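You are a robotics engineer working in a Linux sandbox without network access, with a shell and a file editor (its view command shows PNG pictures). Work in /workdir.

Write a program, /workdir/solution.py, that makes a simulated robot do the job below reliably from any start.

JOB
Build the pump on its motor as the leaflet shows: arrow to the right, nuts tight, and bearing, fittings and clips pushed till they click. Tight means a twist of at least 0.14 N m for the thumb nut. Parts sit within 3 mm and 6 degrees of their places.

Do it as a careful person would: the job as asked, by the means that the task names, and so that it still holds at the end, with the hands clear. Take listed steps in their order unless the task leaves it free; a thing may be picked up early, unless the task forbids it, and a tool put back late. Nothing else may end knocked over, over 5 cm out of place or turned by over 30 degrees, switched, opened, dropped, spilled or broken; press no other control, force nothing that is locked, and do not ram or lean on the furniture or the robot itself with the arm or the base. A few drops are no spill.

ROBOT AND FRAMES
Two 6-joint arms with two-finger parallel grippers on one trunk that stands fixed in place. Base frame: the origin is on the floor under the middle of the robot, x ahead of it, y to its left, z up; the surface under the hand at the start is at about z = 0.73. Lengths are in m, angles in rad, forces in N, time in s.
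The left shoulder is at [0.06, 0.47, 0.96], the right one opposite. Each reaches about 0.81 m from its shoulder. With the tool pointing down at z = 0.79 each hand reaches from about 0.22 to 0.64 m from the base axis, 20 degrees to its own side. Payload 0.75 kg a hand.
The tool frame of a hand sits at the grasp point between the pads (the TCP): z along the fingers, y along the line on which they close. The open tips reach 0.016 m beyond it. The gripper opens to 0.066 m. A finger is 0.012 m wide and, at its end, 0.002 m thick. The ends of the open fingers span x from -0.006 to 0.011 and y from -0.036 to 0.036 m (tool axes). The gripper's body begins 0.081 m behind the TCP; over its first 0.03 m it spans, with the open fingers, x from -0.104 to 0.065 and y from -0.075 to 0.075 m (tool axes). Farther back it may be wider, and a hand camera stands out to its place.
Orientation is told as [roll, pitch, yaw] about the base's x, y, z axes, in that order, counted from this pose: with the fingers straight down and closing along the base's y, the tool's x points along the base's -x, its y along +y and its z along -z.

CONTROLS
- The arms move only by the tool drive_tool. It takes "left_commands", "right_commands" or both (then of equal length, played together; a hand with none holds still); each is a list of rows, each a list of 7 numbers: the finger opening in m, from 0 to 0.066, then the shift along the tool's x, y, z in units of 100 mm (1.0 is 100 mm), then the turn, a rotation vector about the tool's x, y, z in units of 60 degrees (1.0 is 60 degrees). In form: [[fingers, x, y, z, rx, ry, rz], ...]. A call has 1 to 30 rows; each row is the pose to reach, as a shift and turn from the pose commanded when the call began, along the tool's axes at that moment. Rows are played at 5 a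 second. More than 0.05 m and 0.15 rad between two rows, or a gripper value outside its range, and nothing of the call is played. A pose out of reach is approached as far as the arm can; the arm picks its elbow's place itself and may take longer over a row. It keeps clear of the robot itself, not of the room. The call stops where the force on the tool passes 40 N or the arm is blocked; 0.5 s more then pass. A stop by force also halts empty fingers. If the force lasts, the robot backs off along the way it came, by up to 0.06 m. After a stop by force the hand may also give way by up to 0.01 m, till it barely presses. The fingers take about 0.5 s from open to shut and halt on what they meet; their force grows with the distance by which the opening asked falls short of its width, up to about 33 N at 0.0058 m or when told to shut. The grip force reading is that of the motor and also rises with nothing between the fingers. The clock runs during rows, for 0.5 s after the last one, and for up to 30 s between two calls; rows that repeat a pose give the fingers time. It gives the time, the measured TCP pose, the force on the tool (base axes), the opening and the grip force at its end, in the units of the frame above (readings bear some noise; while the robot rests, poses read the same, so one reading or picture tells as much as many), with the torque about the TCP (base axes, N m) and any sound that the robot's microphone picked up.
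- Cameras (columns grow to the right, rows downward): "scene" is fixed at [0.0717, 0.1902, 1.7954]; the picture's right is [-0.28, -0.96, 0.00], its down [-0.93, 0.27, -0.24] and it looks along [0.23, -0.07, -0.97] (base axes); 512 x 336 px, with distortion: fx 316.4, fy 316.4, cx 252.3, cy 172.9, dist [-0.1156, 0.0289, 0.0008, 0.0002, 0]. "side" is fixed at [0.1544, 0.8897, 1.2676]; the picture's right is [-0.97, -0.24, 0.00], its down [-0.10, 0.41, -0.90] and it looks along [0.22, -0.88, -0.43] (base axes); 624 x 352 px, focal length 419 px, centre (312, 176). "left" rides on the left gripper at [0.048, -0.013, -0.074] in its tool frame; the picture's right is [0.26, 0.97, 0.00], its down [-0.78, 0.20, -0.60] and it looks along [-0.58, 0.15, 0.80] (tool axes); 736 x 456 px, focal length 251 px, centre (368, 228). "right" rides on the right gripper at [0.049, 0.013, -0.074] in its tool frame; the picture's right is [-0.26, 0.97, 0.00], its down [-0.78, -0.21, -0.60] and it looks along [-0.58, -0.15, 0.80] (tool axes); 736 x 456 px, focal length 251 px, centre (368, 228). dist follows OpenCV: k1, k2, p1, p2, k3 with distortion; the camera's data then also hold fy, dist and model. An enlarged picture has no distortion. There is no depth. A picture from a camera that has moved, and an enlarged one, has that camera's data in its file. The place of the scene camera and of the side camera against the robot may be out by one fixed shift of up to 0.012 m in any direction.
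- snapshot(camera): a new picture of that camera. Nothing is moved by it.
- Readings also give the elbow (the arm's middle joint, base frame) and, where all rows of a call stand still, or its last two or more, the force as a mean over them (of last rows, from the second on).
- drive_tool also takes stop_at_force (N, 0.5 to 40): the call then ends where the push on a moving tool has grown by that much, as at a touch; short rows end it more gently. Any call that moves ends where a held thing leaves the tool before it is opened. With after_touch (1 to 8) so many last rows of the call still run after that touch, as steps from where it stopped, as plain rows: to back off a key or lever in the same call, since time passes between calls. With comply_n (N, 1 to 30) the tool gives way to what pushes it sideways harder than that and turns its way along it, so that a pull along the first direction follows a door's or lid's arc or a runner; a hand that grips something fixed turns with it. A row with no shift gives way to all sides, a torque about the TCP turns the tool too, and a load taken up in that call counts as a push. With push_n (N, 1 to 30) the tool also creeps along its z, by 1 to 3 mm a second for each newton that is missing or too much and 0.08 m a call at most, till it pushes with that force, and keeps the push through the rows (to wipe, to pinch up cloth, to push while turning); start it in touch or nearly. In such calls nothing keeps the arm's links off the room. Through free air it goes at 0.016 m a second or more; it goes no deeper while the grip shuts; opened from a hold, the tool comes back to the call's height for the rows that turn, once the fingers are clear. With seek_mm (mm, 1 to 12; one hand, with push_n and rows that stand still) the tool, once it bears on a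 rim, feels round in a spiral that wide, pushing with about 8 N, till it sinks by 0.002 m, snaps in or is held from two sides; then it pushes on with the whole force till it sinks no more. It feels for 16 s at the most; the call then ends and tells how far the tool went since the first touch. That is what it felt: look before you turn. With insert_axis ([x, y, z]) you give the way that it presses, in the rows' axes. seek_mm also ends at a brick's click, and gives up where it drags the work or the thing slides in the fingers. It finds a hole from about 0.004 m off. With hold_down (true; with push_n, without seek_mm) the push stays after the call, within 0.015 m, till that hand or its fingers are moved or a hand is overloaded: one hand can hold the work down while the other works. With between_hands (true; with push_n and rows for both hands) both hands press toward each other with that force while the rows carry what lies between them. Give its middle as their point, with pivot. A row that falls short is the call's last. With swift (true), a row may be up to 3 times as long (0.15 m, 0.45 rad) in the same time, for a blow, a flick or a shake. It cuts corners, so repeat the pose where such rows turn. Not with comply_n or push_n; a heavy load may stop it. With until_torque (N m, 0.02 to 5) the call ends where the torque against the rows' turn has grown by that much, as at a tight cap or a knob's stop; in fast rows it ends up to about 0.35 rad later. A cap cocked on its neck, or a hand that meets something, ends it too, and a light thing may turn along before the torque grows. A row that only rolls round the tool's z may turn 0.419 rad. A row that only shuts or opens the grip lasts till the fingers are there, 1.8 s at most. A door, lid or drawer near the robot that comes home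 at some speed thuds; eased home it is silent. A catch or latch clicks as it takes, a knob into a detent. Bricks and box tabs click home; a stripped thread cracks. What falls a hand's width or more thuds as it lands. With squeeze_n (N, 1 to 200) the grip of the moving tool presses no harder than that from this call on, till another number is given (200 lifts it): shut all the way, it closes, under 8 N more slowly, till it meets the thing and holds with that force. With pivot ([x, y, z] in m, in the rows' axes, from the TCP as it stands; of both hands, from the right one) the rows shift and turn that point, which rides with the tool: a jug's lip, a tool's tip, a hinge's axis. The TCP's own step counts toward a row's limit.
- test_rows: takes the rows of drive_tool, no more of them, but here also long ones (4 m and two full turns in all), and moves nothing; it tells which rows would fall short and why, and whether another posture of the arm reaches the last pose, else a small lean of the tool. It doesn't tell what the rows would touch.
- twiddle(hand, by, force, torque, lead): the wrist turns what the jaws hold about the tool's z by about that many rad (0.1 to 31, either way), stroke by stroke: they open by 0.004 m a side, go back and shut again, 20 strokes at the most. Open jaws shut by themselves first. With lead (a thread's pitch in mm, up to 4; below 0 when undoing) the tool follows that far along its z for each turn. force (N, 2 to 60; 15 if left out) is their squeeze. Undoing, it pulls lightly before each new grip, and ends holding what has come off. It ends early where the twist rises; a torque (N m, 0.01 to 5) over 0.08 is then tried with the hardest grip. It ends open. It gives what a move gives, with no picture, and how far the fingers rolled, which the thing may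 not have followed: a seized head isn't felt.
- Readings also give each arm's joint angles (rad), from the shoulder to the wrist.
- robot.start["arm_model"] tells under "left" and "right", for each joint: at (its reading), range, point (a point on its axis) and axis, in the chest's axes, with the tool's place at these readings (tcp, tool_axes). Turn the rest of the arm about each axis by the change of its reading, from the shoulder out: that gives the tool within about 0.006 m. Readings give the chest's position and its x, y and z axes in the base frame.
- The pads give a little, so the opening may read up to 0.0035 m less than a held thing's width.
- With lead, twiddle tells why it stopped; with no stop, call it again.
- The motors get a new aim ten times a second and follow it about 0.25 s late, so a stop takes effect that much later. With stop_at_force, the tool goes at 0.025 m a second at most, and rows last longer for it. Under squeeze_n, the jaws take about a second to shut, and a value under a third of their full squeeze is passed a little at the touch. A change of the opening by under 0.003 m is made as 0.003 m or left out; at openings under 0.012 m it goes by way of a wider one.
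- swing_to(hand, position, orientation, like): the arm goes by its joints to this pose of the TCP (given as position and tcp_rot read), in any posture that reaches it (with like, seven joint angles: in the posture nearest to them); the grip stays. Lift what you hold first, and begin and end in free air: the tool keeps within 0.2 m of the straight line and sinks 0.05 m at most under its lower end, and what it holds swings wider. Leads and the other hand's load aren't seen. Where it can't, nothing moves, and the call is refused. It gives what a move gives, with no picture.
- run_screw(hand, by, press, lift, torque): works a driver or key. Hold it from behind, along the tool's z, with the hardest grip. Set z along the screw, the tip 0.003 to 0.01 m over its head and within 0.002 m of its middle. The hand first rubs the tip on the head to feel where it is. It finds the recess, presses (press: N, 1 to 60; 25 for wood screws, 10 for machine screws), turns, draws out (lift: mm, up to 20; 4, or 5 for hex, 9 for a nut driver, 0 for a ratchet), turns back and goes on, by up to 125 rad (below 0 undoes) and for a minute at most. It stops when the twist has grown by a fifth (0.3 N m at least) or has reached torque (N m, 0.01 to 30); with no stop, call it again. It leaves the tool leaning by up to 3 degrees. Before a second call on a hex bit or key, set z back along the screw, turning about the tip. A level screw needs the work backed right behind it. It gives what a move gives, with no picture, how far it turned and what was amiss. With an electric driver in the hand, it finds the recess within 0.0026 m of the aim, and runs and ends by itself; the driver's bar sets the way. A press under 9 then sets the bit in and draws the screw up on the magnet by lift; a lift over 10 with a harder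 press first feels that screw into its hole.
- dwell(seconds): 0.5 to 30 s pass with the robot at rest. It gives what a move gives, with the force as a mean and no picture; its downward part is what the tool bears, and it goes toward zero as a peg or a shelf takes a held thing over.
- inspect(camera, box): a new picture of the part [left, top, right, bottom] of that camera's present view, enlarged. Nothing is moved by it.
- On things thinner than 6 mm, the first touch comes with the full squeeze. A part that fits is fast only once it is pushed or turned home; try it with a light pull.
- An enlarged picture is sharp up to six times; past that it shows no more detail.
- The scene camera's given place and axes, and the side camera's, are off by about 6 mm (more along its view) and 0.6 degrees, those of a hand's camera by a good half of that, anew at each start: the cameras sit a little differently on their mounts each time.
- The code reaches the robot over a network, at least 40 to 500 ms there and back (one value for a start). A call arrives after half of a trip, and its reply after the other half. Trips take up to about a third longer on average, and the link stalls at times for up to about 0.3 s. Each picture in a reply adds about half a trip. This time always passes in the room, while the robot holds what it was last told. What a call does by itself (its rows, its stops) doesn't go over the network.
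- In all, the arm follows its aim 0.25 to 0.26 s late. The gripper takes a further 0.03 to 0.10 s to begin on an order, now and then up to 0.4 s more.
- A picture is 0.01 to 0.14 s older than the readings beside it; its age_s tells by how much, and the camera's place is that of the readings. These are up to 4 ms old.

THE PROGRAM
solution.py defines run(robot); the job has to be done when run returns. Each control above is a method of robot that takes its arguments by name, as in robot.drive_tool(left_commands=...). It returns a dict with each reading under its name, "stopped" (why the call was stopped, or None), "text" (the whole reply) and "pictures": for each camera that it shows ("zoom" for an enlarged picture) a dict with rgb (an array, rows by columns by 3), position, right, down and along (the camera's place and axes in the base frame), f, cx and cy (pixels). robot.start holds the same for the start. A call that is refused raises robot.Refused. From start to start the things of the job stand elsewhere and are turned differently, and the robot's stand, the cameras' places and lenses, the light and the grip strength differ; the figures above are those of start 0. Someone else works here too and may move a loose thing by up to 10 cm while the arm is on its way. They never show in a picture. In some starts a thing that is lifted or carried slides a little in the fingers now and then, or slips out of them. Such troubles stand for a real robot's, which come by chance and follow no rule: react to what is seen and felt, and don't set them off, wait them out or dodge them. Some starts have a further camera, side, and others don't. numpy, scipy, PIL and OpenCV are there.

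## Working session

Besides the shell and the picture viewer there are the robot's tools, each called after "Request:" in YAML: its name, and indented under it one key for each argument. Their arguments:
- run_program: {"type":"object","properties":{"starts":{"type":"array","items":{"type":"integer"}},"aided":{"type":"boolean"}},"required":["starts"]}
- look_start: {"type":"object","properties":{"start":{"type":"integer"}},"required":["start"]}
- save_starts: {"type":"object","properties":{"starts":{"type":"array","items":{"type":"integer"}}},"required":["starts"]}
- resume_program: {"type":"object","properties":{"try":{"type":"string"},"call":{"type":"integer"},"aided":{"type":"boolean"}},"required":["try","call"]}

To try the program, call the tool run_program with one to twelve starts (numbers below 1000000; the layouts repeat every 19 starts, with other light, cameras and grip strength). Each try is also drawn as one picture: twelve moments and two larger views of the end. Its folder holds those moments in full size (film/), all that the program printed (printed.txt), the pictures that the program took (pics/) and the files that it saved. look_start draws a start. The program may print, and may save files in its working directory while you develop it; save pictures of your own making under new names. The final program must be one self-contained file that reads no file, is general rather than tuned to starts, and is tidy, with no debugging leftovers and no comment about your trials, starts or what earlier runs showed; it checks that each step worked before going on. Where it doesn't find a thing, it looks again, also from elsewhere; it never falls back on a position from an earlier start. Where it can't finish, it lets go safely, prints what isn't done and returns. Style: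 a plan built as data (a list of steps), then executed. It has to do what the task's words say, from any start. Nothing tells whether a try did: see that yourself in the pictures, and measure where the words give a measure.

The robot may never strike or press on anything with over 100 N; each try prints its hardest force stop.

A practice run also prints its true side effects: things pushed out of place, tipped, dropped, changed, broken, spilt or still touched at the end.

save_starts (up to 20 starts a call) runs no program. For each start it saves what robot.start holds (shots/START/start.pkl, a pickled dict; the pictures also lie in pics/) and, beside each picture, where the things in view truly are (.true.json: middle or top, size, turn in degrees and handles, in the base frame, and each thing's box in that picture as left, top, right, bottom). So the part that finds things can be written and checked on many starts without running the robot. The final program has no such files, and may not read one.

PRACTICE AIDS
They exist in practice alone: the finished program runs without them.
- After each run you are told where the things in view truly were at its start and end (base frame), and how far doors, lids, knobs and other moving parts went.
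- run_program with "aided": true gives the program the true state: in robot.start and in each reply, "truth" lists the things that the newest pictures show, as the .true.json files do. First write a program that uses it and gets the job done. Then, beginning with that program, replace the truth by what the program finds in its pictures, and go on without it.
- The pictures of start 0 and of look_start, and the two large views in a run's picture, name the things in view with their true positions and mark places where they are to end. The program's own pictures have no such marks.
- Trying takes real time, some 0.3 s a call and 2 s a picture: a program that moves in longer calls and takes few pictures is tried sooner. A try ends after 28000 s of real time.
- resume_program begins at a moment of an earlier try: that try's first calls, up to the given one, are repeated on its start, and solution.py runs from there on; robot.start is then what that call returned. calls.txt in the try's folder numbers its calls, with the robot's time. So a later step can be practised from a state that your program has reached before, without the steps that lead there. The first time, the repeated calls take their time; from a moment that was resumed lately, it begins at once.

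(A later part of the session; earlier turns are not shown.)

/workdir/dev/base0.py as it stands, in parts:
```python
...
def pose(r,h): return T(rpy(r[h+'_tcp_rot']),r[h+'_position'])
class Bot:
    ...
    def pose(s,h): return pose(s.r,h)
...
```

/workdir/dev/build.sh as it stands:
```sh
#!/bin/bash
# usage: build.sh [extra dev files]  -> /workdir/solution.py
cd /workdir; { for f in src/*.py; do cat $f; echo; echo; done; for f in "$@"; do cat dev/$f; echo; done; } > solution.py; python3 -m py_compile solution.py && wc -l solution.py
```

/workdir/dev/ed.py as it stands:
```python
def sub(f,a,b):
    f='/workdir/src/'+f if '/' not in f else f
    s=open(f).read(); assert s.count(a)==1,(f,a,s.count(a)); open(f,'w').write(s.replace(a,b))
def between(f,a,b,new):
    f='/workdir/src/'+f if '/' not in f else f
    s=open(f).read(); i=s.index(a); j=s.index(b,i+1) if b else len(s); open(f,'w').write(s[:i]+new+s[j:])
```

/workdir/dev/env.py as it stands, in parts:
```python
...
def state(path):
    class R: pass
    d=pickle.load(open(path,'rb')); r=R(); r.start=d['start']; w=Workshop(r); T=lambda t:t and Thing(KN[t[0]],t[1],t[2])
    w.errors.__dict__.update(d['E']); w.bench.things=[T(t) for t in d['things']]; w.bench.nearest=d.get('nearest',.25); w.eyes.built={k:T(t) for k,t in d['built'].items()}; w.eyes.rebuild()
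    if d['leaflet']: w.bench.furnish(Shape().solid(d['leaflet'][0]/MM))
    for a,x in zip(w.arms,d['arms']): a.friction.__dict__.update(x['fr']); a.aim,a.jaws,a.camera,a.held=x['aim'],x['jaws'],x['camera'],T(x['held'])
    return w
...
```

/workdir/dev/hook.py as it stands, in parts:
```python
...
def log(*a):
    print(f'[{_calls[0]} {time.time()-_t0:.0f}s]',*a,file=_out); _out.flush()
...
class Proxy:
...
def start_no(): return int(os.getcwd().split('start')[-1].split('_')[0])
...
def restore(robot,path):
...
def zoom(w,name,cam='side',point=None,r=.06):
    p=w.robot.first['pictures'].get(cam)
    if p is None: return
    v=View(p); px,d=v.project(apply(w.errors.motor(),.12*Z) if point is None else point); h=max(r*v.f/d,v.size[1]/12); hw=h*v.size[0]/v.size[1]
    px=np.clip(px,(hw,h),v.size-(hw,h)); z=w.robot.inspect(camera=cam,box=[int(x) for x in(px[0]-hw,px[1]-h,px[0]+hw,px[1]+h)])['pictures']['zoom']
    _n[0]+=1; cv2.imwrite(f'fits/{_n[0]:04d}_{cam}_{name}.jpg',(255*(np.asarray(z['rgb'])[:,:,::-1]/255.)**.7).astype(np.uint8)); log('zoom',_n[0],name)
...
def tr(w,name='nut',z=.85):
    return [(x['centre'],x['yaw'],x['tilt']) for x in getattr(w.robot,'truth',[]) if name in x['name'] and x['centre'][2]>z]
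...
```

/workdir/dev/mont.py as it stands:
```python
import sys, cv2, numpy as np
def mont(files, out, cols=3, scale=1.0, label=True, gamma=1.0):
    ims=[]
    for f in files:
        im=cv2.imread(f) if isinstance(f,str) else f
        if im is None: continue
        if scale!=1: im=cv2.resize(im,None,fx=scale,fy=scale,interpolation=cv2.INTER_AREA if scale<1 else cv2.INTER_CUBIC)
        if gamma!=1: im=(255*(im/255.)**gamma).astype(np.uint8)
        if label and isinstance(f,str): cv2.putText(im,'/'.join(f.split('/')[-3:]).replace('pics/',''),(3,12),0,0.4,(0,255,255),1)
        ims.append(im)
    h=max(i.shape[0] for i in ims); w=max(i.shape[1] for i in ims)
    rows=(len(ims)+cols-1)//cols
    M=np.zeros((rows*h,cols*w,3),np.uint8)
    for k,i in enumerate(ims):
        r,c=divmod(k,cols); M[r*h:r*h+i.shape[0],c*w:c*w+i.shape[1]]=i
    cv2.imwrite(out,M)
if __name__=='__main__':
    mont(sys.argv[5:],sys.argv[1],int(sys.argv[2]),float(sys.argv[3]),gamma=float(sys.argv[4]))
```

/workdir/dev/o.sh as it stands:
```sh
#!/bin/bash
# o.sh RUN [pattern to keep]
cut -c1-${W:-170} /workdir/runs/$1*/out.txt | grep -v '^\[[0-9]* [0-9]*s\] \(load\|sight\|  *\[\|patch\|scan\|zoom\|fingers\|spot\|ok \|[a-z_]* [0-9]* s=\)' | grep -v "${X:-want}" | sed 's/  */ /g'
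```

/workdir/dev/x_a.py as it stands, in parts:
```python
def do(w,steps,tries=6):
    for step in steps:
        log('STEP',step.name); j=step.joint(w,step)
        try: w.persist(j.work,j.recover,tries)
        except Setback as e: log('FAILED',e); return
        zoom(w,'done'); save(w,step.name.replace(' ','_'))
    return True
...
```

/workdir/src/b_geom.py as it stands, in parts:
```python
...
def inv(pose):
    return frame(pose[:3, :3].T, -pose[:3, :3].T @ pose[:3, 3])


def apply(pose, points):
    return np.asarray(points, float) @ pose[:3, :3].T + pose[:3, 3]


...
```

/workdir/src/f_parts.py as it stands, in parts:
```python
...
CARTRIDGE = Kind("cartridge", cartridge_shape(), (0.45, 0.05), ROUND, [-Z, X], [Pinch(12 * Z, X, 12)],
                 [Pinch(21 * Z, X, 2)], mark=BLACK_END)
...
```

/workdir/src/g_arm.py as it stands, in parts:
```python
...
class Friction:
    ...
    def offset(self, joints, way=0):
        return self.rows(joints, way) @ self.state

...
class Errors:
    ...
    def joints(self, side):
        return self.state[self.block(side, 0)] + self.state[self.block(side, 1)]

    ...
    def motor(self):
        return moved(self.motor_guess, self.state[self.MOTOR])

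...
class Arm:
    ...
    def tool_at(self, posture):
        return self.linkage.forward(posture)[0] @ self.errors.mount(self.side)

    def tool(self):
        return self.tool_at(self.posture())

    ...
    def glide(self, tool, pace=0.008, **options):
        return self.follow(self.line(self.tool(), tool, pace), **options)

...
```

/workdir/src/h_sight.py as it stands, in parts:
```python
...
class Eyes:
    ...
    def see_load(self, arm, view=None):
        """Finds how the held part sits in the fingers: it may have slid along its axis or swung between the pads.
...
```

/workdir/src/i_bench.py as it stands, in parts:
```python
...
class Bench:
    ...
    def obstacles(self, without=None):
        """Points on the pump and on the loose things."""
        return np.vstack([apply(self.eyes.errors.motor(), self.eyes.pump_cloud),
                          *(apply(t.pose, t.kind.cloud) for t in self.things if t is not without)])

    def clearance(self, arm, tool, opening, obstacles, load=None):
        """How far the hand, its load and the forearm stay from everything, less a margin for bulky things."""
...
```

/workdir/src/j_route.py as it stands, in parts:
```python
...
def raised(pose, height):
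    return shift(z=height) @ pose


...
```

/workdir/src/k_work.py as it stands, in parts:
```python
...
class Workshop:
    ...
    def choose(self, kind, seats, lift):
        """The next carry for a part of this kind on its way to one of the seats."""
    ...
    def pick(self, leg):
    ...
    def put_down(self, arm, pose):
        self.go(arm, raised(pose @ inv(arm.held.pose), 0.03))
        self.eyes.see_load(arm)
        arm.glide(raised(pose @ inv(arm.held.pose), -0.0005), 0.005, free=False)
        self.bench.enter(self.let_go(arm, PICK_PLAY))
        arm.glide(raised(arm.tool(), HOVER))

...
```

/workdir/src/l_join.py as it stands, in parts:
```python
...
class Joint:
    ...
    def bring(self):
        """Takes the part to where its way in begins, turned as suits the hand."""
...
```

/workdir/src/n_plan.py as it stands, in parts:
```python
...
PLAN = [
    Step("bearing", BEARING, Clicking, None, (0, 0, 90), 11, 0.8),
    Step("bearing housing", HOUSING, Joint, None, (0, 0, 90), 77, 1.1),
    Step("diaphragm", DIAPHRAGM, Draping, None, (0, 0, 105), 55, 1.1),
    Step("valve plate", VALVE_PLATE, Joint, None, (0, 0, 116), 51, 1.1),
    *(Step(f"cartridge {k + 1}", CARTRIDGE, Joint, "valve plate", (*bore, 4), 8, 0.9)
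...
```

```bash
cd /workdir; X='want\|mark\|BEND' W=190 dev/o.sh 038_start0 | tail -42; echo; X='want\|mark\|BEND' W=190 dev/o.sh 038_start12 | tail -55
```

```text
[243 376s] LEG cartridge left 15 True 1.03 [292.75 194.91 739. ] [457.48 16.85 852.77]
[250 385s] miss [ 6.05 -1.77 24.28]
[252 386s] miss [-0.14 -1. 0.27]
[253 388s] grip 0.0105 32.9
[255 391s] held [-0.12 1.02 0.08 0.11 -0.27 -0.03] [-0.24 0.04 0.34 0.01 -0.2 -0. ]
[257 398s] J [ 0.6 -1.9 62.1 -0.5 0.3 0. ] F [ 1. -2. 1.] [([0.462, 0.015, 0.924], -142.0, 0), ([0.477, -0.001, 0.861], 114.0, 1)]
[259 403s] J [ 0.8 0.3 13. 0.3 0.1 -0. ] F [ 1. -1. -0.] [([0.461, 0.016, 0.875], -142.0, 0), ([0.477, -0.001, 0.861], 114.0, 1)]
[261 411s] J [ 0.2 -0.5 4.6 -0. -0.2 -0. ] F [ 0. -1. 1.] [([0.461, 0.016, 0.867], -142.0, 0), ([0.477, 0.0, 0.861], 114.0, 1)]
[263 417s] J [ 0.3 0.1 0.2 -0.6 -0.1 -0. ] F [-1. 0. 0.] [([0.461, 0.015, 0.862], -142.0, 1), ([0.477, 0.0, 0.862], 114.0, 1)]
[266 421s] CHECK cartridge 2 [ 0.48 -0.27 -0.17 0.21 0.3 0. ]
[267 421s] SAVED cartridge_2 call 267 clock None
[267 421s] STEP cartridge 3
[267 423s] LEG cartridge right 45 True 2.77 [244.65 168.18 739.23] [457.53 -15.11 852.76]
[275 435s] miss [15.93 2.45 17.46]
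[277 436s] miss [-1.04 0.85 1.29]
[279 438s] miss [-1.61 0.95 1.45]
[281 440s] miss [-0.55 1.52 1.23]
[282 441s] grip 0.0105 33.4
[284 443s] held [-0.08 -1.35 -0.23 -0.27 -1.41 0.26] [-0.64 0.2 1.01 -0.36 -1.51 0.35]
[287 453s] J [-1.9 -0.8 56.4 0.1 0.1 -0. ] F [ 0. -0. 0.] [([0.461, -0.018, 0.918], 90.0, 2), ([0.461, 0.015, 0.862], -142.0, 0), ([0.477, -0.001, 0.861], 114.0, 1)]
[289 457s] J [-1.1 -1.3 12.5 0.4 0.1 -0. ] F [ 1. 1. -0.] [([0.462, -0.017, 0.874], 90.0, 2), ([0.461, 0.015, 0.862], -142.0, 0), ([0.477, -0.001, 0.861], 114.0, 1)]
[291 460s] J [-0.1 -0.5 13.3 -0.2 -0.1 -0. ] F [-0. 0. -0.] [([0.46, -0.016, 0.875], 91.0, 2), ([0.461, 0.015, 0.862], -142.0, 0), ([0.477, -0.001, 0.861], 114.0, 1)]
[293 465s] J [-0.5 -0. 6.1 -0.3 -0.1 -0. ] F [-0. -1. 1.] [([0.46, -0.017, 0.867], 90.0, 2), ([0.461, 0.015, 0.862], -142.0, 0), ([0.477, -0.001, 0.861], 114.0, 1)]
[295 473s] J [-0.2 -1. 3.7 0. -0. -0. ] F [ 1. -0. 2.] [([0.461, -0.016, 0.865], 90.0, 1), ([0.461, 0.015, 0.862], -142.0, 0), ([0.477, -0.001, 0.861], 114.0, 1)]
[297 483s] J [ 0. -0.9 2.5 -0.1 -0.2 -0. ] F [-0. 0. -0.] [([0.461, -0.016, 0.864], 90.0, 1), ([0.461, 0.015, 0.862], -142.0, 0), ([0.477, -0.001, 0.862], 113.0, 1)]
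[299 489s] J [-0.3 -0.9 1.9 -0.3 -0. -0. ] F [1. 2. 5.] [([0.461, -0.017, 0.864], 91.0, 1), ([0.461, 0.015, 0.862], -142.0, 0), ([0.476, -0.001, 0.861], 114.0, 1)]
[304 510s] CHECK cartridge 3 [ 0.07 -0.5 -0.32 0.15 0.36 -0. ]
[305 511s] SAVED cartridge_3 call 305 clock None
[305 511s] STEP cartridge 4
[305 513s] LEG cartridge right 128 False 6.27 [384.22 -4.42 735.76] [ 372. -292.79 736. ]
[311 522s] miss [15.86 1.24 19.1 ]
[313 524s] miss [ 0.24 -0.01 -0.91]
[314 525s] grip 0.0105 33.0
[316 529s] held [-0.12 -0.02 -0.01 -0.16 0.18 -0.21] [ 0.15 0.05 -0.88 0.08 -0.01 0.1 ]
[317 532s] ROBOT drive_tool stopped in row 12 (right hand): the held thing left the tool; the commanded pose is now the measured one [('heard', 'thud, thud, thud, thud')]
[317 532s] SETBACK the right arm was stopped on its way
[318 533s] SAVED setback1 call 318 clock None
[356 578s] SETBACK no cartridge can be found
[357 579s] SAVED setback2 call 357 clock None
[386 615s] SETBACK no cartridge can be found
[387 615s] SAVED setback3 call 387 clock None
[387 615s] FAILED no cartridge can be found

[107 113s] held [ 0.04 -0.19 -0.16 0.02 -0.27 -0.01] [-0.83 -0.06 -0.69 0.02 -0.97 -0.01]
[110 124s] J [ 1. 0.3 84.9 0.6 -0.6 0. ] F [ 1. -1. 0.] [([0.459, 0.15, 0.914], -97.0, 1)]
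[112 128s] J [ 0.7 -0.2 15.2 0.1 -0.1 -0. ] F [-0. 1. -1.] [([0.459, 0.15, 0.844], -96.0, 0)]
[114 131s] J [-0.3 -0.7 9.2 -0.4 0. -0. ] F [-1. 2. 1.] [([0.46, 0.15, 0.838], -96.0, 0)]
[116 134s] J [-0.1 -0.8 2.6 -0.3 0. 0. ] F [ 1. -1. -1.] [([0.46, 0.15, 0.831], -96.0, 0)]
[118 136s] J [-0.1 -0.6 1.7 -0.3 0.1 0. ] F [-1. 1. 1.] []
[120 139s] J [-0.3 -0.5 1.4 -0.2 0.2 -0. ] F [ 1. -1. 12.] []
[122 141s] J [ 0.2 -0.6 1.5 -0.4 0. 0. ] F [ 0. -0. 16.] []
[124 143s] J [ 0.4 -0.6 1.3 -0.4 -0.3 0. ] F [ 0. 0. 19.] []
[125 145s] ROBOT drive_tool None [('heard', 'snap')]
[129 148s] CHECK bearing [-0.02 0. 0.72 0.06 0.07 -0. ]
[130 149s] SAVED bearing call 130 clock None
[130 149s] STEP bearing housing
[130 149s] LEG bearing housing left 15 True 0.11 [338.54 133.36 739.33] [463.07 155.67 822.36]
[136 157s] miss [ 8.31 0.7 23.52]
[138 159s] miss [-0.07 -0.74 0.19]
[139 160s] grip 0.0573 31.9
[141 163s] held [ 0.24 0.68 -0.06 -0.06 0.07 0.15] [ 0.14 -0.07 0.14 -0.06 -0.15 -0.08]
[143 167s] J [ 1.6 -0.7 90.8 0. -0.2 0.3] F [ 0. 1. -2.] [([0.461, 0.152, 0.924], -180.0, 0)]
[145 169s] J [-0.2 2.2 82.1 0.3 0.1 0. ] F [-2. 2. -2.] [([0.458, 0.15, 0.915], 180.0, 0)]
[147 171s] J [-1.2 -1.4 81.8 -0.2 -0.1 -0.1] F [-1. -0. -1.] [([0.462, 0.149, 0.915], -180.0, 0)]
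[149 173s] J [-1.1 -0. 81.8 -0.2 0.3 -0.2] F [ 1. -1. -1.] [([0.46, 0.149, 0.915], -180.0, 0)]
[151 176s] J [ 0.4 0.3 72.2 0.2 -0.1 0.1] F [-1. 0. -3.] [([0.46, 0.151, 0.905], -180.0, 0)]
[153 180s] J [ 0.5 -0.1 11.5 0.1 0.1 -0. ] F [-1. 1. -2.] [([0.46, 0.151, 0.844], -180.0, 0)]
[155 182s] J [-0.4 -0.7 0.5 0. 0.1 0.3] F [-0. -1. 0.] [([0.461, 0.15, 0.833], -180.0, 0)]
[158 186s] CHECK bearing housing [ 0.85 -0.31 0.46 -0.35 -0.09 0.18]
[159 186s] SAVED bearing_housing call 159 clock None
[159 186s] STEP diaphragm
[159 186s] LEG diaphragm left 30 True 1.27 [656.38 448.6 735.77] [462.96 155.79 842.09]
[165 194s] miss [12.24 -0.48 22.19]
[167 196s] miss [-1.13 -0.45 0.03]
[168 196s] ROBOT drive_tool stopped in row 3 (left hand): the held thing left the tool; the commanded pose is now the measured one []
[168 196s] grip 0.0562 1.2
[170 199s] held [-0.94 0.61 2.08 0.27 -1.23 -0.01] [-2.07 0.15 2.1 0.4 -1.23 0.15]
[172 206s] J [-3.2 5. 69. 0.6 0.1 -0.9] F [-0. -1. 0.] [([0.453, 0.147, 0.912], 89.0, 1)]
[174 209s] J [ 1.2 -0.9 72. -0.2 -0. 0.1] F [ 1. -0. -1.] [([0.459, 0.151, 0.915], 90.0, 1)]
[176 211s] J [ 0.5 -0.6 60.4 -0.3 0.1 -0.2] F [ 0. -1. 0.] [([0.459, 0.15, 0.904], 90.0, 1)]
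[178 214s] J [ 0.1 -0.6 51.9 -0.8 0.3 -0.4] F [ 2. 0. -0.] [([0.459, 0.15, 0.895], 90.0, 0)]
[180 218s] J [ 0.9 -1.3 4. -6.5 -0.9 0.1] F [ 2. -1. -1.] [([0.46, 0.15, 0.848], 90.0, 9)]
[183 221s] CHECK diaphragm [ 0.36 0.53 0.23 -0.07 -0.3 -0.38]
[184 222s] SAVED diaphragm call 184 clock None
[184 222s] STEP valve plate
[184 222s] LEG valve plate left 0 True 0.38 [329.22 617.7 738.57] [462.89 155.7 848.45]
[191 229s] miss [ 0.13 0.06 25.59]
[193 231s] miss [0.39 0.08 0.46]
[194 233s] grip 0.057 32.0
[196 235s] held [-0.05 -0.24 0.01 -0.01 -0.03 -0.06] [ 0.35 -0.17 0.47 0.06 0.09 0.19]
[197 240s] ROBOT drive_tool stopped in row 26 (left hand): the held thing left the tool; the commanded pose is now the measured one []
[197 240s] SETBACK the left arm was stopped on its way
[198 241s] SAVED setback1 call 198 clock None
[233 285s] SETBACK no valve plate can be found
[234 285s] SAVED setback2 call 234 clock None
[261 322s] SETBACK no valve plate can be found
[262 322s] SAVED setback3 call 262 clock None
[262 322s] FAILED no valve plate can be found
```

```bash
cd /workdir; ls runs/038_start0/fits | awk -F_ '$1>=125 && $1<=150' | tr '\n' ' '; sed -n '312,320p' runs/038_start0/calls.txt; sed -n '192,199p' runs/038_start12/calls.txt; ls runs/038_start0/film runs/038_start12/film | tr '\n' ' '; A=$(ls runs/038_start0/fits/*load* | tail -1); B=$(ls runs/038_start0/fits/*setback* | head -1); C=$(ls runs/038_start12/fits/*load* | tail -1); D=$(ls runs/038_start12/fits/*setback* | head -1);  python3 dev/mont.py dev/m.png 2 0.8 1 $A $B $C $D
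```

```text
0125_load.jpg 0126_sight.jpg 0127_load.jpg 0128_sight.jpg 0129_load.jpg 0130_sight.jpg 0131_load.jpg 0132_sight.jpg 0133_load.jpg 0134_sight.jpg 0135_sight.jpg 0136_sight.jpg 0137_side_done.jpg 0138_scan.jpg 0139_bearing.jpg 0140_sight.jpg 0141_sight.jpg 0142_sight.jpg 0143_sight.jpg 0144_load.jpg 0145_load.jpg 0146_sight.jpg 0147_load.jpg 0148_sight.jpg 0149_load.jpg 0150_sight.jpg 312 580.4 s drive_tool
313 580.8 s inspect
314 582.7 s drive_tool
315 585.6 s drive_tool
316 585.9 s inspect
317 590.3 s drive_tool
318 590.7 s inspect
319 592.6 s drive_tool
320 596.9 s drive_tool
192 283.1 s drive_tool
193 283.2 s inspect
194 284.7 s drive_tool
195 287.2 s drive_tool
196 287.3 s inspect
197 293.8 s drive_tool
198 293.8 s inspect
199 295.4 s drive_tool
runs/038_start0/film: 00_0s.png 01_25s.png 02_69s.png 03_99s.png 04_126s.png 05_156s.png 06_228s.png 07_290s.png 08_362s.png 09_454s.png 10_631s.png 11_708s.png  runs/038_start12/film: 00_0s.png 01_21s.png 02_47s.png 03_80s.png 04_100s.png 05_122s.png 06_153s.png 07_182s.png 08_221s.png 09_283s.png 10_336s.png 11_389s.png 
```

View /workdir/dev/m.png

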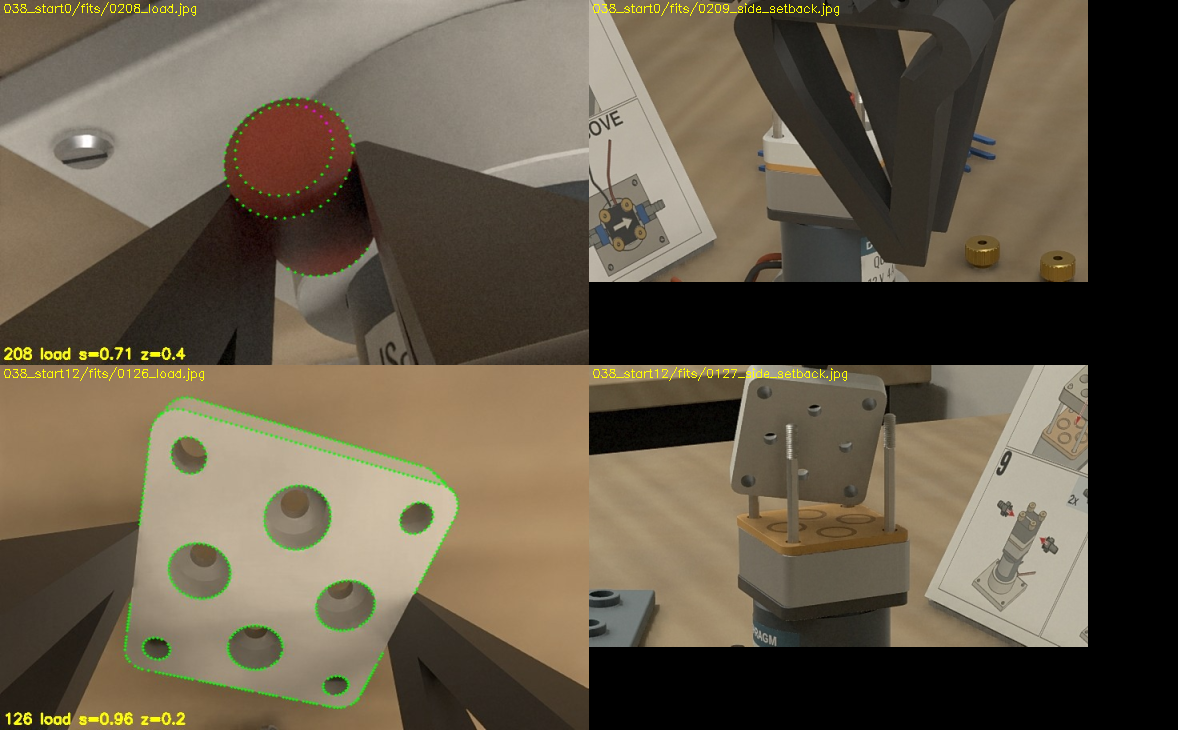

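```bash
cd /workdir/dev; cat > t52.py <<'E'
from env import *
import env
for s,side in ((0,1),(12,0)):
    w=state(f'../runs/038_start{s}/state_setback1.pkl'); a=w.arms[side]; a.joints=a.aim-a.friction.offset(a.aim); m=w.errors.motor()
    P=a.tool()@a.held.pose
    print(s,'part at',P[:3,3]*1000,'rel motor',apply(inv(m),P[:3,3])*1000,'axis',P[:3,2],'tool z',a.tool()[:3,2],'joints',a.joints)
    print('  clearance',w.bench.clearance(a,a.tool(),a.held.width,w.bench.obstacles(),a.held))
E
python3 t52.py; cd ..; grep -c 'left the tool' runs/*/out.txt | grep -v ':0'; grep -h 'left the tool' runs/0[12]*/out.txt runs/03[0-5]*/out.txt | cut -c1-150 | head -20; cat runs/038_start0/printed.txt | head; ls runs/038_start0/pics | grep -E '^31[5-9]'
```

```text
0 part at [388.976 -38.624 925.716] rel motor [-67.755 -39.931 192.91 ] axis [ 0.985 -0.109 -0.136] tool z [ 0.48  -0.182 -0.858] joints [ 1.089  0.654  1.089 -0.527  1.358  1.175]
  clearance 0.028322201157607176
12 part at [459.616 152.525 911.249] rel motor [ -3.338  -3.199 178.735] axis [0.004 0.002 1.   ] tool z [-0.003 -0.001 -1.   ] joints [0.648 0.586 1.131 0.086 1.426 0.665]
  clearance 0.01421419443620878
runs/031_start4/out.txt:1
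runs/032_start2/out.txt:2
runs/033_start2/out.txt:1
runs/038_start0/out.txt:1
runs/038_start12/out.txt:2
[103 156s]    ROBOT drive_tool stopped in row 9 (left hand): the held thing left the tool; the commanded pose is now the measured one [('heard', 'thud
[521 1108s]    ROBOT drive_tool stopped in row 17 (left hand): the held thing left the tool; the commanded pose is now the measured one []
[521 1108s] TORQUE stopped in row 17 (left hand): the held thing left the tool; the commanded pose is now the measured one [ 1.  4. -3.] [ 2.7 -1.2  0
[537 434s]    ROBOT drive_tool stopped in row 5 (left hand): the held thing left the tool; the commanded pose is now the measured one []
315_zoom.json
315_zoom.png
317_zoom.json
317_zoom.png
319_zoom.json
319_zoom.png
```

```bash
cd /workdir/dev; cat > x_t.py <<'E'
def run(robot):
    s=start_no()
    if s==12:
        w,_=restore(Proxy(robot),'/workdir/runs/038_start12/state_diaphragm.pkl')
        j=PLAN[3].joint(w,PLAN[3]); j.lead+=.04
        try: j.bring()
        except Setback as e: log('SETBACK',e); zoom(w,'x')
        log(tr(w,'valve plate',0))
    else:
        w,_=restore(Proxy(robot),'/workdir/runs/038_start0/state_cartridge_3.pkl')
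        do(w,PLAN[7:8],1)
E
./build.sh hook.py x_a.py x_t.py
```

```text
2296 solution.py
```

Request:
resume_program:
  try: "038_start12"
  call: 184
  aided: true

```text
start 12: the program ran to its end; ended at 295 s after 16 calls; force stops 0; side effects: quad plate is still touched; picture: runs/039_start12/film.png
truly, at the start (base frame, m): bearing housing middle [0.333, 0.129, 0.741], turned 177.0 degrees; pump diaphragm middle [0.654, 0.439, 0.735], turned 61.0 degrees; valve plate middle [0.33, 0.612, 0.736], turned 161.0 degrees; valve cartridge middle [0.374, 0.346, 0.736], turned -31.0 degrees; valve cartridge middle [0.475, 0.292, 0.739], turned 48.0 degrees; valve cartridge middle [0.359, 0.194, 0.739], turned 121.0 degrees; valve cartridge middle [0.555, 0.097, 0.739], turned 148.0 degrees; pump cover middle [0.514, 0.022, 0.745], turned 42.0 degrees; drive bearing middle [0.306, 0.251, 0.737], turned 70.0 degrees; thumb nut middle [0.297, -0.047, 0.737], turned 63.0 degrees; thumb nut middle [0.273, 0.072, 0.737], turned 15.0 degrees; thumb nut middle [0.373, 0.027, 0.737], turned 51.0 degrees; thumb nut middle [0.459, -0.093, 0.737], turned 175.0 degrees; port fitting middle [0.435, 0.587, 0.742], turned 127.0 degrees; port clip middle [0.4, -0.06, 0.737], turned -172.0 degrees; port fitting middle [0.324, -0.11, 0.742], turned 92.0 degrees
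truly, at the end (base frame, m): bearing housing middle [0.461, 0.15, 0.833], turned -180.0 degrees; pump diaphragm middle [0.46, 0.151, 0.842], turned 90.0 degrees; valve plate middle [0.462, 0.15, 0.959], turned -180.0 degrees; valve cartridge middle [0.374, 0.346, 0.736], turned -31.0 degrees; valve cartridge middle [0.475, 0.292, 0.739], turned 48.0 degrees; valve cartridge middle [0.359, 0.194, 0.739], turned 121.0 degrees; valve cartridge middle [0.555, 0.097, 0.739], turned 148.0 degrees; pump cover middle [0.514, 0.022, 0.745], turned 42.0 degrees; drive bearing middle [0.46, 0.15, 0.829], turned -94.0 degrees; thumb nut middle [0.297, -0.047, 0.737], turned 63.0 degrees; thumb nut middle [0.273, 0.072, 0.737], turned 15.0 degrees; thumb nut middle [0.373, 0.027, 0.737], turned 51.0 degrees; thumb nut middle [0.459, -0.093, 0.737], turned 175.0 degrees; port fitting middle [0.435, 0.587, 0.742], turned 127.0 degrees; port clip middle [0.4, -0.06, 0.737], turned -172.0 degrees; port fitting middle [0.324, -0.11, 0.742], turned 92.0 degrees
```

```bash
cd /workdir; X='want\|mark\|BEND' W=190 dev/o.sh 039 | tail -42
```

```text
[184 126s] LEG valve plate left 0 True 0.38 [329.22 617.7 738.57] [462.89 155.7 848.45]
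[191 134s] miss [-0.03 -0.7 25.85]
[193 136s] miss [-0.68 0.98 0.24]
[194 137s] grip 0.057 32.9
[196 139s] held [ 0.04 -1.28 -0.07 0.28 0.02 -0.14] [-0.66 -0.28 0.17 0.11 -0.09 0.42]
[198 144s] J [ -1.8 3.2 106.4 0.4 -0. -0.5] F [-2. 1. -2.] [([0.457, 0.148, 0.959], 180.0, 0)]
[200 147s] J [ -0.1 -1.9 106.4 -0.5 0.1 -0.1] F [ 2. -2. 0.] [([0.462, 0.15, 0.959], -180.0, 0)]
[200 147s] [([0.462, 0.15, 0.959], -180.0, 0)]
```

```bash
cd /workdir/dev; python3 - <<'E'
from ed import *
sub('/workdir/dev/x_t.py','; j.lead+=.04','''
        a=w.arms[0]; f=a.send
        def send(aims,*x,**k):
            if a.held and len(aims)>20:
                for q in aims: log('   row',apply(inv(w.errors.motor())@a.tool_at(q-a.friction.offset(q)+w.errors.joints('left')),a.held.pose[:3,3])*1000)
            return f(aims,*x,**k)
        a.send=send''')
E
./build.sh hook.py x_a.py x_t.py
```

```text
2302 solution.py
```

Request:
resume_program:
  try: "038_start12"
  call: 184
  aided: true

```text
start 12: the program ran to its end; ended at 298 s after 18 calls; force stops 0; side effects: quad plate is still touched; picture: runs/040_start12/film.png
truly, at the start (base frame, m): bearing housing middle [0.333, 0.129, 0.741], turned 177.0 degrees; pump diaphragm middle [0.654, 0.439, 0.735], turned 61.0 degrees; valve plate middle [0.33, 0.612, 0.736], turned 161.0 degrees; valve cartridge middle [0.374, 0.346, 0.736], turned -31.0 degrees; valve cartridge middle [0.475, 0.292, 0.739], turned 48.0 degrees; valve cartridge middle [0.359, 0.194, 0.739], turned 121.0 degrees; valve cartridge middle [0.555, 0.097, 0.739], turned 148.0 degrees; pump cover middle [0.514, 0.022, 0.745], turned 42.0 degrees; drive bearing middle [0.306, 0.251, 0.737], turned 70.0 degrees; thumb nut middle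 [0.297, -0.047, 0.737], turned 63.0 degrees; thumb nut middle [0.273, 0.072, 0.737], turned 15.0 degrees; thumb nut middle [0.373, 0.027, 0.737], turned 51.0 degrees; thumb nut middle [0.459, -0.093, 0.737], turned 175.0 degrees; port fitting middle [0.435, 0.587, 0.742], turned 127.0 degrees; port clip middle [0.4, -0.06, 0.737], turned -172.0 degrees; port fitting middle [0.324, -0.11, 0.742], turned 92.0 degrees
truly, at the end (base frame, m): bearing housing middle [0.461, 0.15, 0.833], turned -180.0 degrees; pump diaphragm middle [0.46, 0.151, 0.842], turned 90.0 degrees; valve plate middle [0.463, 0.15, 0.918], turned -180.0 degrees; valve cartridge middle [0.374, 0.346, 0.736], turned -31.0 degrees; valve cartridge middle [0.475, 0.292, 0.739], turned 48.0 degrees; valve cartridge middle [0.359, 0.194, 0.739], turned 121.0 degrees; valve cartridge middle [0.555, 0.097, 0.739], turned 148.0 degrees; pump cover middle [0.514, 0.022, 0.745], turned 42.0 degrees; thumb nut middle [0.297, -0.047, 0.737], turned 63.0 degrees; thumb nut middle [0.273, 0.072, 0.737], turned 15.0 degrees; thumb nut middle [0.373, 0.027, 0.737], turned 51.0 degrees; thumb nut middle [0.459, -0.093, 0.737], turned 175.0 degrees; port fitting middle [0.435, 0.587, 0.742], turned 127.0 degrees; port clip middle [0.4, -0.06, 0.737], turned -172.0 degrees; port fitting middle [0.324, -0.11, 0.742], turned 92.0 degrees; port clip middle [0.553, -0.194, 0.747], turned -60.0 degrees
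```

```bash
cd /workdir; X='want\|mark\|BEND' W=190 dev/o.sh 040 | tail -42
```

```text
[184 0s] LEG valve plate left 0 True 0.38 [329.22 617.7 738.57] [462.89 155.7 848.45]
[191 7s] miss [ 0.4 0.11 25.25]
[193 9s] miss [-2.08 1.75 -0.45]
[195 10s] miss [ 0.36 -0.88 0.37]
[196 11s] grip 0.057 31.7
[198 14s] held [ 0.04 0.73 -0.06 -0.18 0. 0.02] [ 0.4 -0.16 0.31 0.01 -0.01 -0.13]
[198 14s] row [-126.39 465.4 61.33]
[198 14s] row [-126.63 465.22 80.73]
[198 14s] row [-126.87 465.05 100.13]
[198 14s] row [-127.12 464.88 119.52]
[198 14s] row [-127.36 464.71 138.92]
[198 14s] row [-127.61 464.54 158.31]
[198 14s] row [-127.86 464.37 177.69]
[198 14s] row [-128.11 464.21 197.07]
[198 14s] row [-128.11 464.21 197.07]
[198 14s] row [-101.55 447.49 200.5 ]
[198 14s] row [-76.18 427.27 203.25]
[198 14s] row [-52.44 403.64 205.31]
[198 14s] row [-30.75 376.76 206.71]
[198 14s] row [-11.53 346.85 207.46]
[198 14s] row [ 4.83 314.15 207.56]
[198 14s] row [ 17.99 279. 207.03]
[198 14s] row [ 27.61 241.73 205.9 ]
[198 14s] row [ 33.42 202.74 204.16]
[198 14s] row [ 35.19 162.47 201.86]
[198 14s] row [ 32.74 121.37 199. ]
[198 14s] row [ 25.95 79.92 195.6 ]
[198 14s] row [ 14.75 38.62 191.7 ]
[198 14s] row [ -0.88 -2.03 187.31]
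[198 14s] row [ -0.88 -2.03 187.31]
[198 14s] row [ -2.72 -0.54 172.97]
[198 14s] row [ -2.72 -0.54 172.97]
[198 14s] row [ -2.72 -0.54 172.97]
[198 14s] row [ -2.72 -0.54 172.97]
[198 14s] row [ 0.06 -0.01 182.09]
[200 20s] J [-1.9 2.8 65.5 0.1 -0. -0.5] F [-1. 1. -1.] [([0.458, 0.148, 0.918], 180.0, 0)]
[202 22s] J [-0.2 -2.6 65.7 -0.4 -0. 0.1] F [ 1. -1. -1.] [([0.463, 0.15, 0.918], -180.0, 0)]
[202 22s] [([0.463, 0.15, 0.918], -180.0, 0)]
```

Request:
resume_program:
  try: "038_start0"
  call: 305
  aided: true

```text
start 0: the program ran to its end; ended at 594 s after 15 calls; force stops 0; side effects: quad valve is still touched; picture: runs/041_start0/film.png
truly, at the start (base frame, m): bearing housing middle [0.259, 0.318, 0.741], turned -129.0 degrees; pump diaphragm middle [0.614, 0.382, 0.735], turned 68.0 degrees; valve plate middle [0.376, 0.145, 0.736], turned -18.0 degrees; valve cartridge middle [0.248, 0.166, 0.739], turned -177.0 degrees; valve cartridge middle [0.295, 0.192, 0.739], turned 119.0 degrees; valve cartridge middle [0.541, 0.153, 0.739], turned 93.0 degrees; valve cartridge middle [0.386, -0.007, 0.736], turned -105.0 degrees; pump cover middle [0.27, -0.081, 0.745], turned -123.0 degrees; drive bearing middle [0.349, -0.015, 0.737], turned 174.0 degrees; thumb nut middle [0.363, -0.102, 0.737], turned 104.0 degrees; thumb nut middle [0.344, -0.186, 0.737], turned 27.0 degrees; thumb nut middle [0.477, -0.168, 0.737], turned -171.0 degrees; thumb nut middle [0.41, -0.11, 0.737], turned 145.0 degrees; port fitting middle [0.505, 0.257, 0.742], turned 76.0 degrees; port clip middle [0.561, -0.21, 0.737], turned 168.0 degrees; port fitting middle [0.311, -0.244, 0.742], turned 54.0 degrees
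truly, at the end (base frame, m): bearing housing middle [0.46, -0.001, 0.833], turned -90.0 degrees; pump diaphragm middle [0.459, -0.001, 0.842], turned -1.0 degrees; valve plate middle [0.46, -0.001, 0.854], turned 0.0 degrees; valve cartridge middle [0.46, -0.017, 0.861], turned 90.0 degrees; valve cartridge middle [0.46, 0.015, 0.862], turned -142.0 degrees; valve cartridge middle [0.476, -0.001, 0.861], turned 114.0 degrees; valve cartridge middle [0.031, 0.106, 0.146], turned 49.0 degrees; pump cover middle [0.27, -0.081, 0.745], turned -123.0 degrees; drive bearing middle [0.46, 0.0, 0.829], turned -114.0 degrees; thumb nut middle [0.363, -0.102, 0.737], turned 104.0 degrees; thumb nut middle [0.344, -0.186, 0.737], turned 27.0 degrees; thumb nut middle [0.477, -0.168, 0.737], turned -171.0 degrees; thumb nut middle [0.41, -0.11, 0.737], turned 145.0 degrees; port fitting middle [0.505, 0.257, 0.742], turned 76.0 degrees; port clip middle [0.561, -0.21, 0.737], turned 168.0 degrees; port fitting middle [0.311, -0.244, 0.742], turned 54.0 degrees
```

```bash
cd /workdir; X='want\|mark\|BEND' W=130 dev/o.sh 041 | tail -42; X='want\|mark\|BEND' W=190 dev/o.sh 031_start4 | grep -B6 -A6 'left the tool'; sed -n '98,104p' runs/031_start4/calls.txt
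```

```text
[305 379s] STEP cartridge 4
[305 381s] LEG cartridge right 128 False 6.27 [384.22 -4.42 735.76] [ 372. -292.79 736. ]
[311 390s] miss [14.62 1.82 18.49]
[313 391s] miss [-0.7 -1.28 -1.24]
[315 393s] miss [ 0.85 -0.18 0.81]
[316 394s] grip 0.0105 32.9
[318 397s] held [-0.1 0.22 -0.11 -0.02 0.36 -0.02] [ 0.78 0.04 0.73 -0.03 0.18 -0.04]
[319 400s] ROBOT drive_tool stopped in row 11 (right hand): the held thing left the tool; the commanded pose is now the measure
[319 400s] SETBACK the right arm was stopped on its way
[320 401s] SAVED setback1 call 320 clock None
[320 401s] FAILED the right arm was stopped on its way
[89 132s] LEG bearing left 38 True 1.43 [422.61 34.89 736.61] [514.63 0.63 822.58]
[95 142s] miss [13.64 -2.5 20.97]
[97 145s] miss [-0.61 -0.78 1.21]
[99 147s] miss [-0.27 1.05 0.03]
[100 148s] grip 0.0279 33.4
[102 152s] held [ 0.26 -1.11 -0.66 0.43 -0.03 -0.33] [ 0. -0.06 -0.64 0.42 0.09 -0.33]
[103 156s] ROBOT drive_tool stopped in row 9 (left hand): the held thing left the tool; the commanded pose is now the measured one [('heard', 'thud')]
[103 156s] SETBACK the left arm was stopped on its way
[104 157s] SAVED setback1 call 104 clock None
[109 165s] LEG bearing left 38 True 1.44 [414.93 42.7 737.89] [514.69 0.81 822.51]
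[115 174s] miss [13.33 2.19 20.8 ]
[117 176s] miss [-4.44 0.26 -0.79]
[119 178s] miss [ 0.27 -1.03 1.51]
98 169.4 s drive_tool
99 169.6 s inspect
100 171.4 s drive_tool
101 174.1 s drive_tool
102 174.3 s inspect
103 177.7 s drive_tool
104 177.9 s inspect
```

```bash
cd /workdir/dev; cat > x_t.py <<'E'
def run(robot):
    w,_=restore(Proxy(robot),'/workdir/runs/038_start0/state_cartridge_3.pkl')
    j=PLAN[7].joint(w,PLAN[7])
    leg=w.choose(CARTRIDGE,w.errors.motor()@j.places,j.lead*Z); w.pick(leg); a=leg.arm
    try:
        for k in range(9):
            st=a.glide(raised(a.tool(),.02),.02); log(k,st,a.opening,a.force,a.reply['right_finger_force'],tr(w,'cartr',0))
            w.eyes.see_load(a); log(a.held.pose[:3,3]*1000,a.held.pose[:3,2]); zoom(w,'x','scene',a.tool()[:3,3],.1)
    except Setback as e: log(e)
    for k in range(4):
        r=w.robot.snapshot(camera='scene'); log(r['clock'] if 'clock' in r else '',tr(w,'cartr',0))
E
./build.sh hook.py x_a.py x_t.py
```

```text
2296 solution.py
```

Request:
resume_program:
  try: "038_start0"
  call: 305
  aided: true

```text
start 0: the program ran to its end; ended at 619 s after 42 calls; force stops 0; side effects: quad valve is still touched; picture: runs/042_start0/film.png
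truly, at the start (base frame, m): bearing housing middle [0.259, 0.318, 0.741], turned -129.0 degrees; pump diaphragm middle [0.614, 0.382, 0.735], turned 68.0 degrees; valve plate middle [0.376, 0.145, 0.736], turned -18.0 degrees; valve cartridge middle [0.248, 0.166, 0.739], turned -177.0 degrees; valve cartridge middle [0.295, 0.192, 0.739], turned 119.0 degrees; valve cartridge middle [0.541, 0.153, 0.739], turned 93.0 degrees; valve cartridge middle [0.386, -0.007, 0.736], turned -105.0 degrees; pump cover middle [0.27, -0.081, 0.745], turned -123.0 degrees; drive bearing middle [0.349, -0.015, 0.737], turned 174.0 degrees; thumb nut middle [0.363, -0.102, 0.737], turned 104.0 degrees; thumb nut middle [0.344, -0.186, 0.737], turned 27.0 degrees; thumb nut middle [0.477, -0.168, 0.737], turned -171.0 degrees; thumb nut middle [0.41, -0.11, 0.737], turned 145.0 degrees; port fitting middle [0.505, 0.257, 0.742], turned 76.0 degrees; port clip middle [0.561, -0.21, 0.737], turned 168.0 degrees; port fitting middle [0.311, -0.244, 0.742], turned 54.0 degrees
truly, at the end (base frame, m): bearing housing middle [0.46, -0.001, 0.833], turned -90.0 degrees; pump diaphragm middle [0.459, -0.001, 0.842], turned -1.0 degrees; valve plate middle [0.46, -0.001, 0.854], turned 0.0 degrees; valve cartridge middle [0.46, -0.017, 0.861], turned 90.0 degrees; valve cartridge middle [0.46, 0.015, 0.862], turned -142.0 degrees; valve cartridge middle [0.476, -0.001, 0.861], turned 114.0 degrees; valve cartridge middle [0.387, -0.005, 0.96], turned -104.0 degrees; pump cover middle [0.27, -0.081, 0.745], turned -123.0 degrees; thumb nut middle [0.363, -0.102, 0.737], turned 104.0 degrees; thumb nut middle [0.344, -0.186, 0.737], turned 27.0 degrees; thumb nut middle [0.477, -0.168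, 0.737], turned -171.0 degrees; thumb nut middle [0.41, -0.11, 0.737], turned 145.0 degrees; port fitting middle [0.505, 0.257, 0.742], turned 76.0 degrees; port clip middle [0.561, -0.21, 0.737], turned 168.0 degrees; port fitting middle [0.311, -0.244, 0.742], turned 54.0 degrees; port clip middle [0.459, -0.249, 0.737], turned -25.0 degrees
```

```bash
cd /workdir; X='want\|mark\|BEND' W=230 dev/o.sh 042 | tail -32
```

```text
[305 3s] LEG cartridge right 128 False 6.27 [384.22 -4.42 735.76] [ 372. -292.79 736. ]
[311 12s] miss [14.68 0.78 19.13]
[313 15s] miss [-0.11 -0.5 -0.71]
[314 16s] grip 0.0105 32.8
[316 20s] held [-0.15 0.51 -0.03 -0.03 0.28 -0.04] [-0.21 0.08 -0.68 0.16 -0.08 0.2 ]
[317 23s] 0 None 0.0105 [-0.3 0.3 1. ] 32.6 [([0.46, -0.017, 0.861], 90.0, 1), ([0.387, -0.005, 0.797], -105.0, 90)]
[318 24s] [11.73 0.08 7.97] [-0.79 -0. 0.61]
[320 27s] 1 None 0.0105 [ 0.9 0.3 -0.3] 33.1 [([0.46, -0.017, 0.861], 90.0, 1), ([0.46, 0.015, 0.862], -142.0, 0), ([0.476, -0.001, 0.861], 114.0, 1), ([0.387, -0.005, 0.817], -105.0, 90)]
[321 28s] [11.76 0.09 7.91] [-0.79 -0. 0.61]
[323 31s] 2 None 0.0105 [0.3 0.5 0. ] 33.4 [([0.46, -0.017, 0.861], 90.0, 1), ([0.46, 0.015, 0.862], -142.0, 0), ([0.476, -0.001, 0.861], 114.0, 1), ([0.387, -0.004, 0.835], -105.0, 90)]
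[324 31s] [11.76 0.11 7.9 ] [-0.79 -0. 0.61]
[326 35s] 3 None 0.0105 [ 0.8 2.2 -0.3] 33.2 [([0.46, -0.017, 0.861], 90.0, 1), ([0.46, 0.015, 0.862], -142.0, 0), ([0.476, -0.001, 0.861], 114.0, 1), ([0.387, -0.004, 0.855], -105.0, 90)]
[327 36s] [11.76 0.1 7.91] [-0.79 -0. 0.61]
[329 39s] 4 None 0.0105 [ 0.4 -0.4 -0.1] 33.5 [([0.46, -0.017, 0.861], 90.0, 1), ([0.46, 0.015, 0.862], -142.0, 0), ([0.476, -0.001, 0.861], 114.0, 1), ([0.387, -0.003, 0.877], -105.0, 90)]
[330 40s] [11.73 0.08 7.96] [-0.79 -0. 0.61]
[332 44s] 5 None 0.0105 [ 0.2 0. -1.2] 33.1 [([0.46, -0.017, 0.861], 90.0, 1), ([0.46, 0.015, 0.862], -142.0, 0), ([0.476, -0.001, 0.861], 114.0, 1), ([0.387, -0.004, 0.897], -105.0, 90)]
[333 44s] [11.71 0.07 8.01] [-0.79 -0. 0.61]
[335 48s] 6 None 0.0105 [0. 1.7 0.4] 32.8 [([0.46, -0.017, 0.861], 90.0, 1), ([0.46, 0.015, 0.862], -142.0, 0), ([0.476, -0.001, 0.861], 114.0, 1), ([0.387, -0.005, 0.916], -105.0, 90)]
[336 49s] [11.7 0.06 8.02] [-0.79 -0. 0.61]
[338 51s] 7 None 0.0105 [-0.1 -0.7 -0.1] 33.4 [([0.46, -0.017, 0.861], 90.0, 1), ([0.46, 0.015, 0.862], -142.0, 0), ([0.476, -0.001, 0.861], 114.0, 1), ([0.387, -0.005, 0.939], -104.0, 90)]
[339 52s] [11.7 0.06 8.02] [-0.79 -0. 0.61]
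[341 56s] 8 None 0.0105 [0.8 1.2 0. ] 32.8 [([0.46, -0.017, 0.861], 90.0, 1), ([0.46, 0.015, 0.862], -142.0, 0), ([0.476, -0.001, 0.861], 114.0, 1), ([0.387, -0.005, 0.96], -104.0, 90)]
[342 57s] [11.69 0.07 8.03] [-0.79 -0. 0.61]
```

```bash
cd /workdir/dev; cat > x_t.py <<'E'
def run(robot):
    w,_=restore(Proxy(robot),'/workdir/runs/038_start0/state_cartridge_3.pkl')
    j=PLAN[7].joint(w,PLAN[7])
    leg=w.choose(CARTRIDGE,w.errors.motor()@j.places,j.lead*Z); w.pick(leg); a=leg.arm
    f=a.send
    def send(aims,*x,**k):
        if not a.held or len(aims)<12: return f(aims,*x,**k)
        for n,q in enumerate(aims):
            st=f([q],*x,**k); r=w.robot.snapshot(camera='scene') if n>6 else 0
            log(n,st,a.opening,a.force,apply(a.tool(),a.held.pose[:3,3])*1000,a.joints,round(w.bench.clearance(a,a.tool(),a.opening,w.bench.obstacles(),a.held)*1000),[t for t in tr(w,'cartr',0) if t[2]>5])
            if st: return st
    a.send=send
    try: w.put_down(a,leg.pose)
    except Setback as e: log(e)
E
./build.sh hook.py x_a.py x_t.py
```

```text
2299 solution.py
```

Request:
resume_program:
  try: "038_start0"
  call: 305
  aided: true

```text
start 0: the program ran to its end; ended at 668 s after 102 calls; force stops 0; side effects: none; picture: runs/043_start0/film.png
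truly, at the start (base frame, m): bearing housing middle [0.259, 0.318, 0.741], turned -129.0 degrees; pump diaphragm middle [0.614, 0.382, 0.735], turned 68.0 degrees; valve plate middle [0.376, 0.145, 0.736], turned -18.0 degrees; valve cartridge middle [0.248, 0.166, 0.739], turned -177.0 degrees; valve cartridge middle [0.295, 0.192, 0.739], turned 119.0 degrees; valve cartridge middle [0.541, 0.153, 0.739], turned 93.0 degrees; valve cartridge middle [0.386, -0.007, 0.736], turned -105.0 degrees; pump cover middle [0.27, -0.081, 0.745], turned -123.0 degrees; drive bearing middle [0.349, -0.015, 0.737], turned 174.0 degrees; thumb nut middle [0.363, -0.102, 0.737], turned 104.0 degrees; thumb nut middle [0.344, -0.186, 0.737], turned 27.0 degrees; thumb nut middle [0.477, -0.168, 0.737], turned -171.0 degrees; thumb nut middle [0.41, -0.11, 0.737], turned 145.0 degrees; port fitting middle [0.505, 0.257, 0.742], turned 76.0 degrees; port clip middle [0.561, -0.21, 0.737], turned 168.0 degrees; port fitting middle [0.311, -0.244, 0.742], turned 54.0 degrees
truly, at the end (base frame, m): bearing housing middle [0.46, -0.001, 0.833], turned -90.0 degrees; pump diaphragm middle [0.459, -0.001, 0.842], turned -1.0 degrees; valve plate middle [0.46, -0.001, 0.854], turned 0.0 degrees; valve cartridge middle [0.46, -0.017, 0.861], turned 90.0 degrees; valve cartridge middle [0.476, -0.001, 0.861], turned 114.0 degrees; valve cartridge middle [0.37, -0.285, 0.736], turned 30.0 degrees; pump cover middle [0.27, -0.081, 0.745], turned -123.0 degrees; thumb nut middle [0.363, -0.102, 0.737], turned 104.0 degrees; thumb nut middle [0.344, -0.186, 0.737], turned 27.0 degrees; thumb nut middle [0.477, -0.168, 0.737], turned -171.0 degrees; thumb nut middle [0.41, -0.11, 0.737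], turned 145.0 degrees; port fitting middle [0.505, 0.257, 0.742], turned 76.0 degrees; port clip middle [0.561, -0.21, 0.737], turned 168.0 degrees; port fitting middle [0.311, -0.244, 0.742], turned 54.0 degrees; port clip middle [0.459, -0.249, 0.737], turned -25.0 degrees; pump parts board middle [0.39, 0.27, 0.737], turned -90.0 degrees
```

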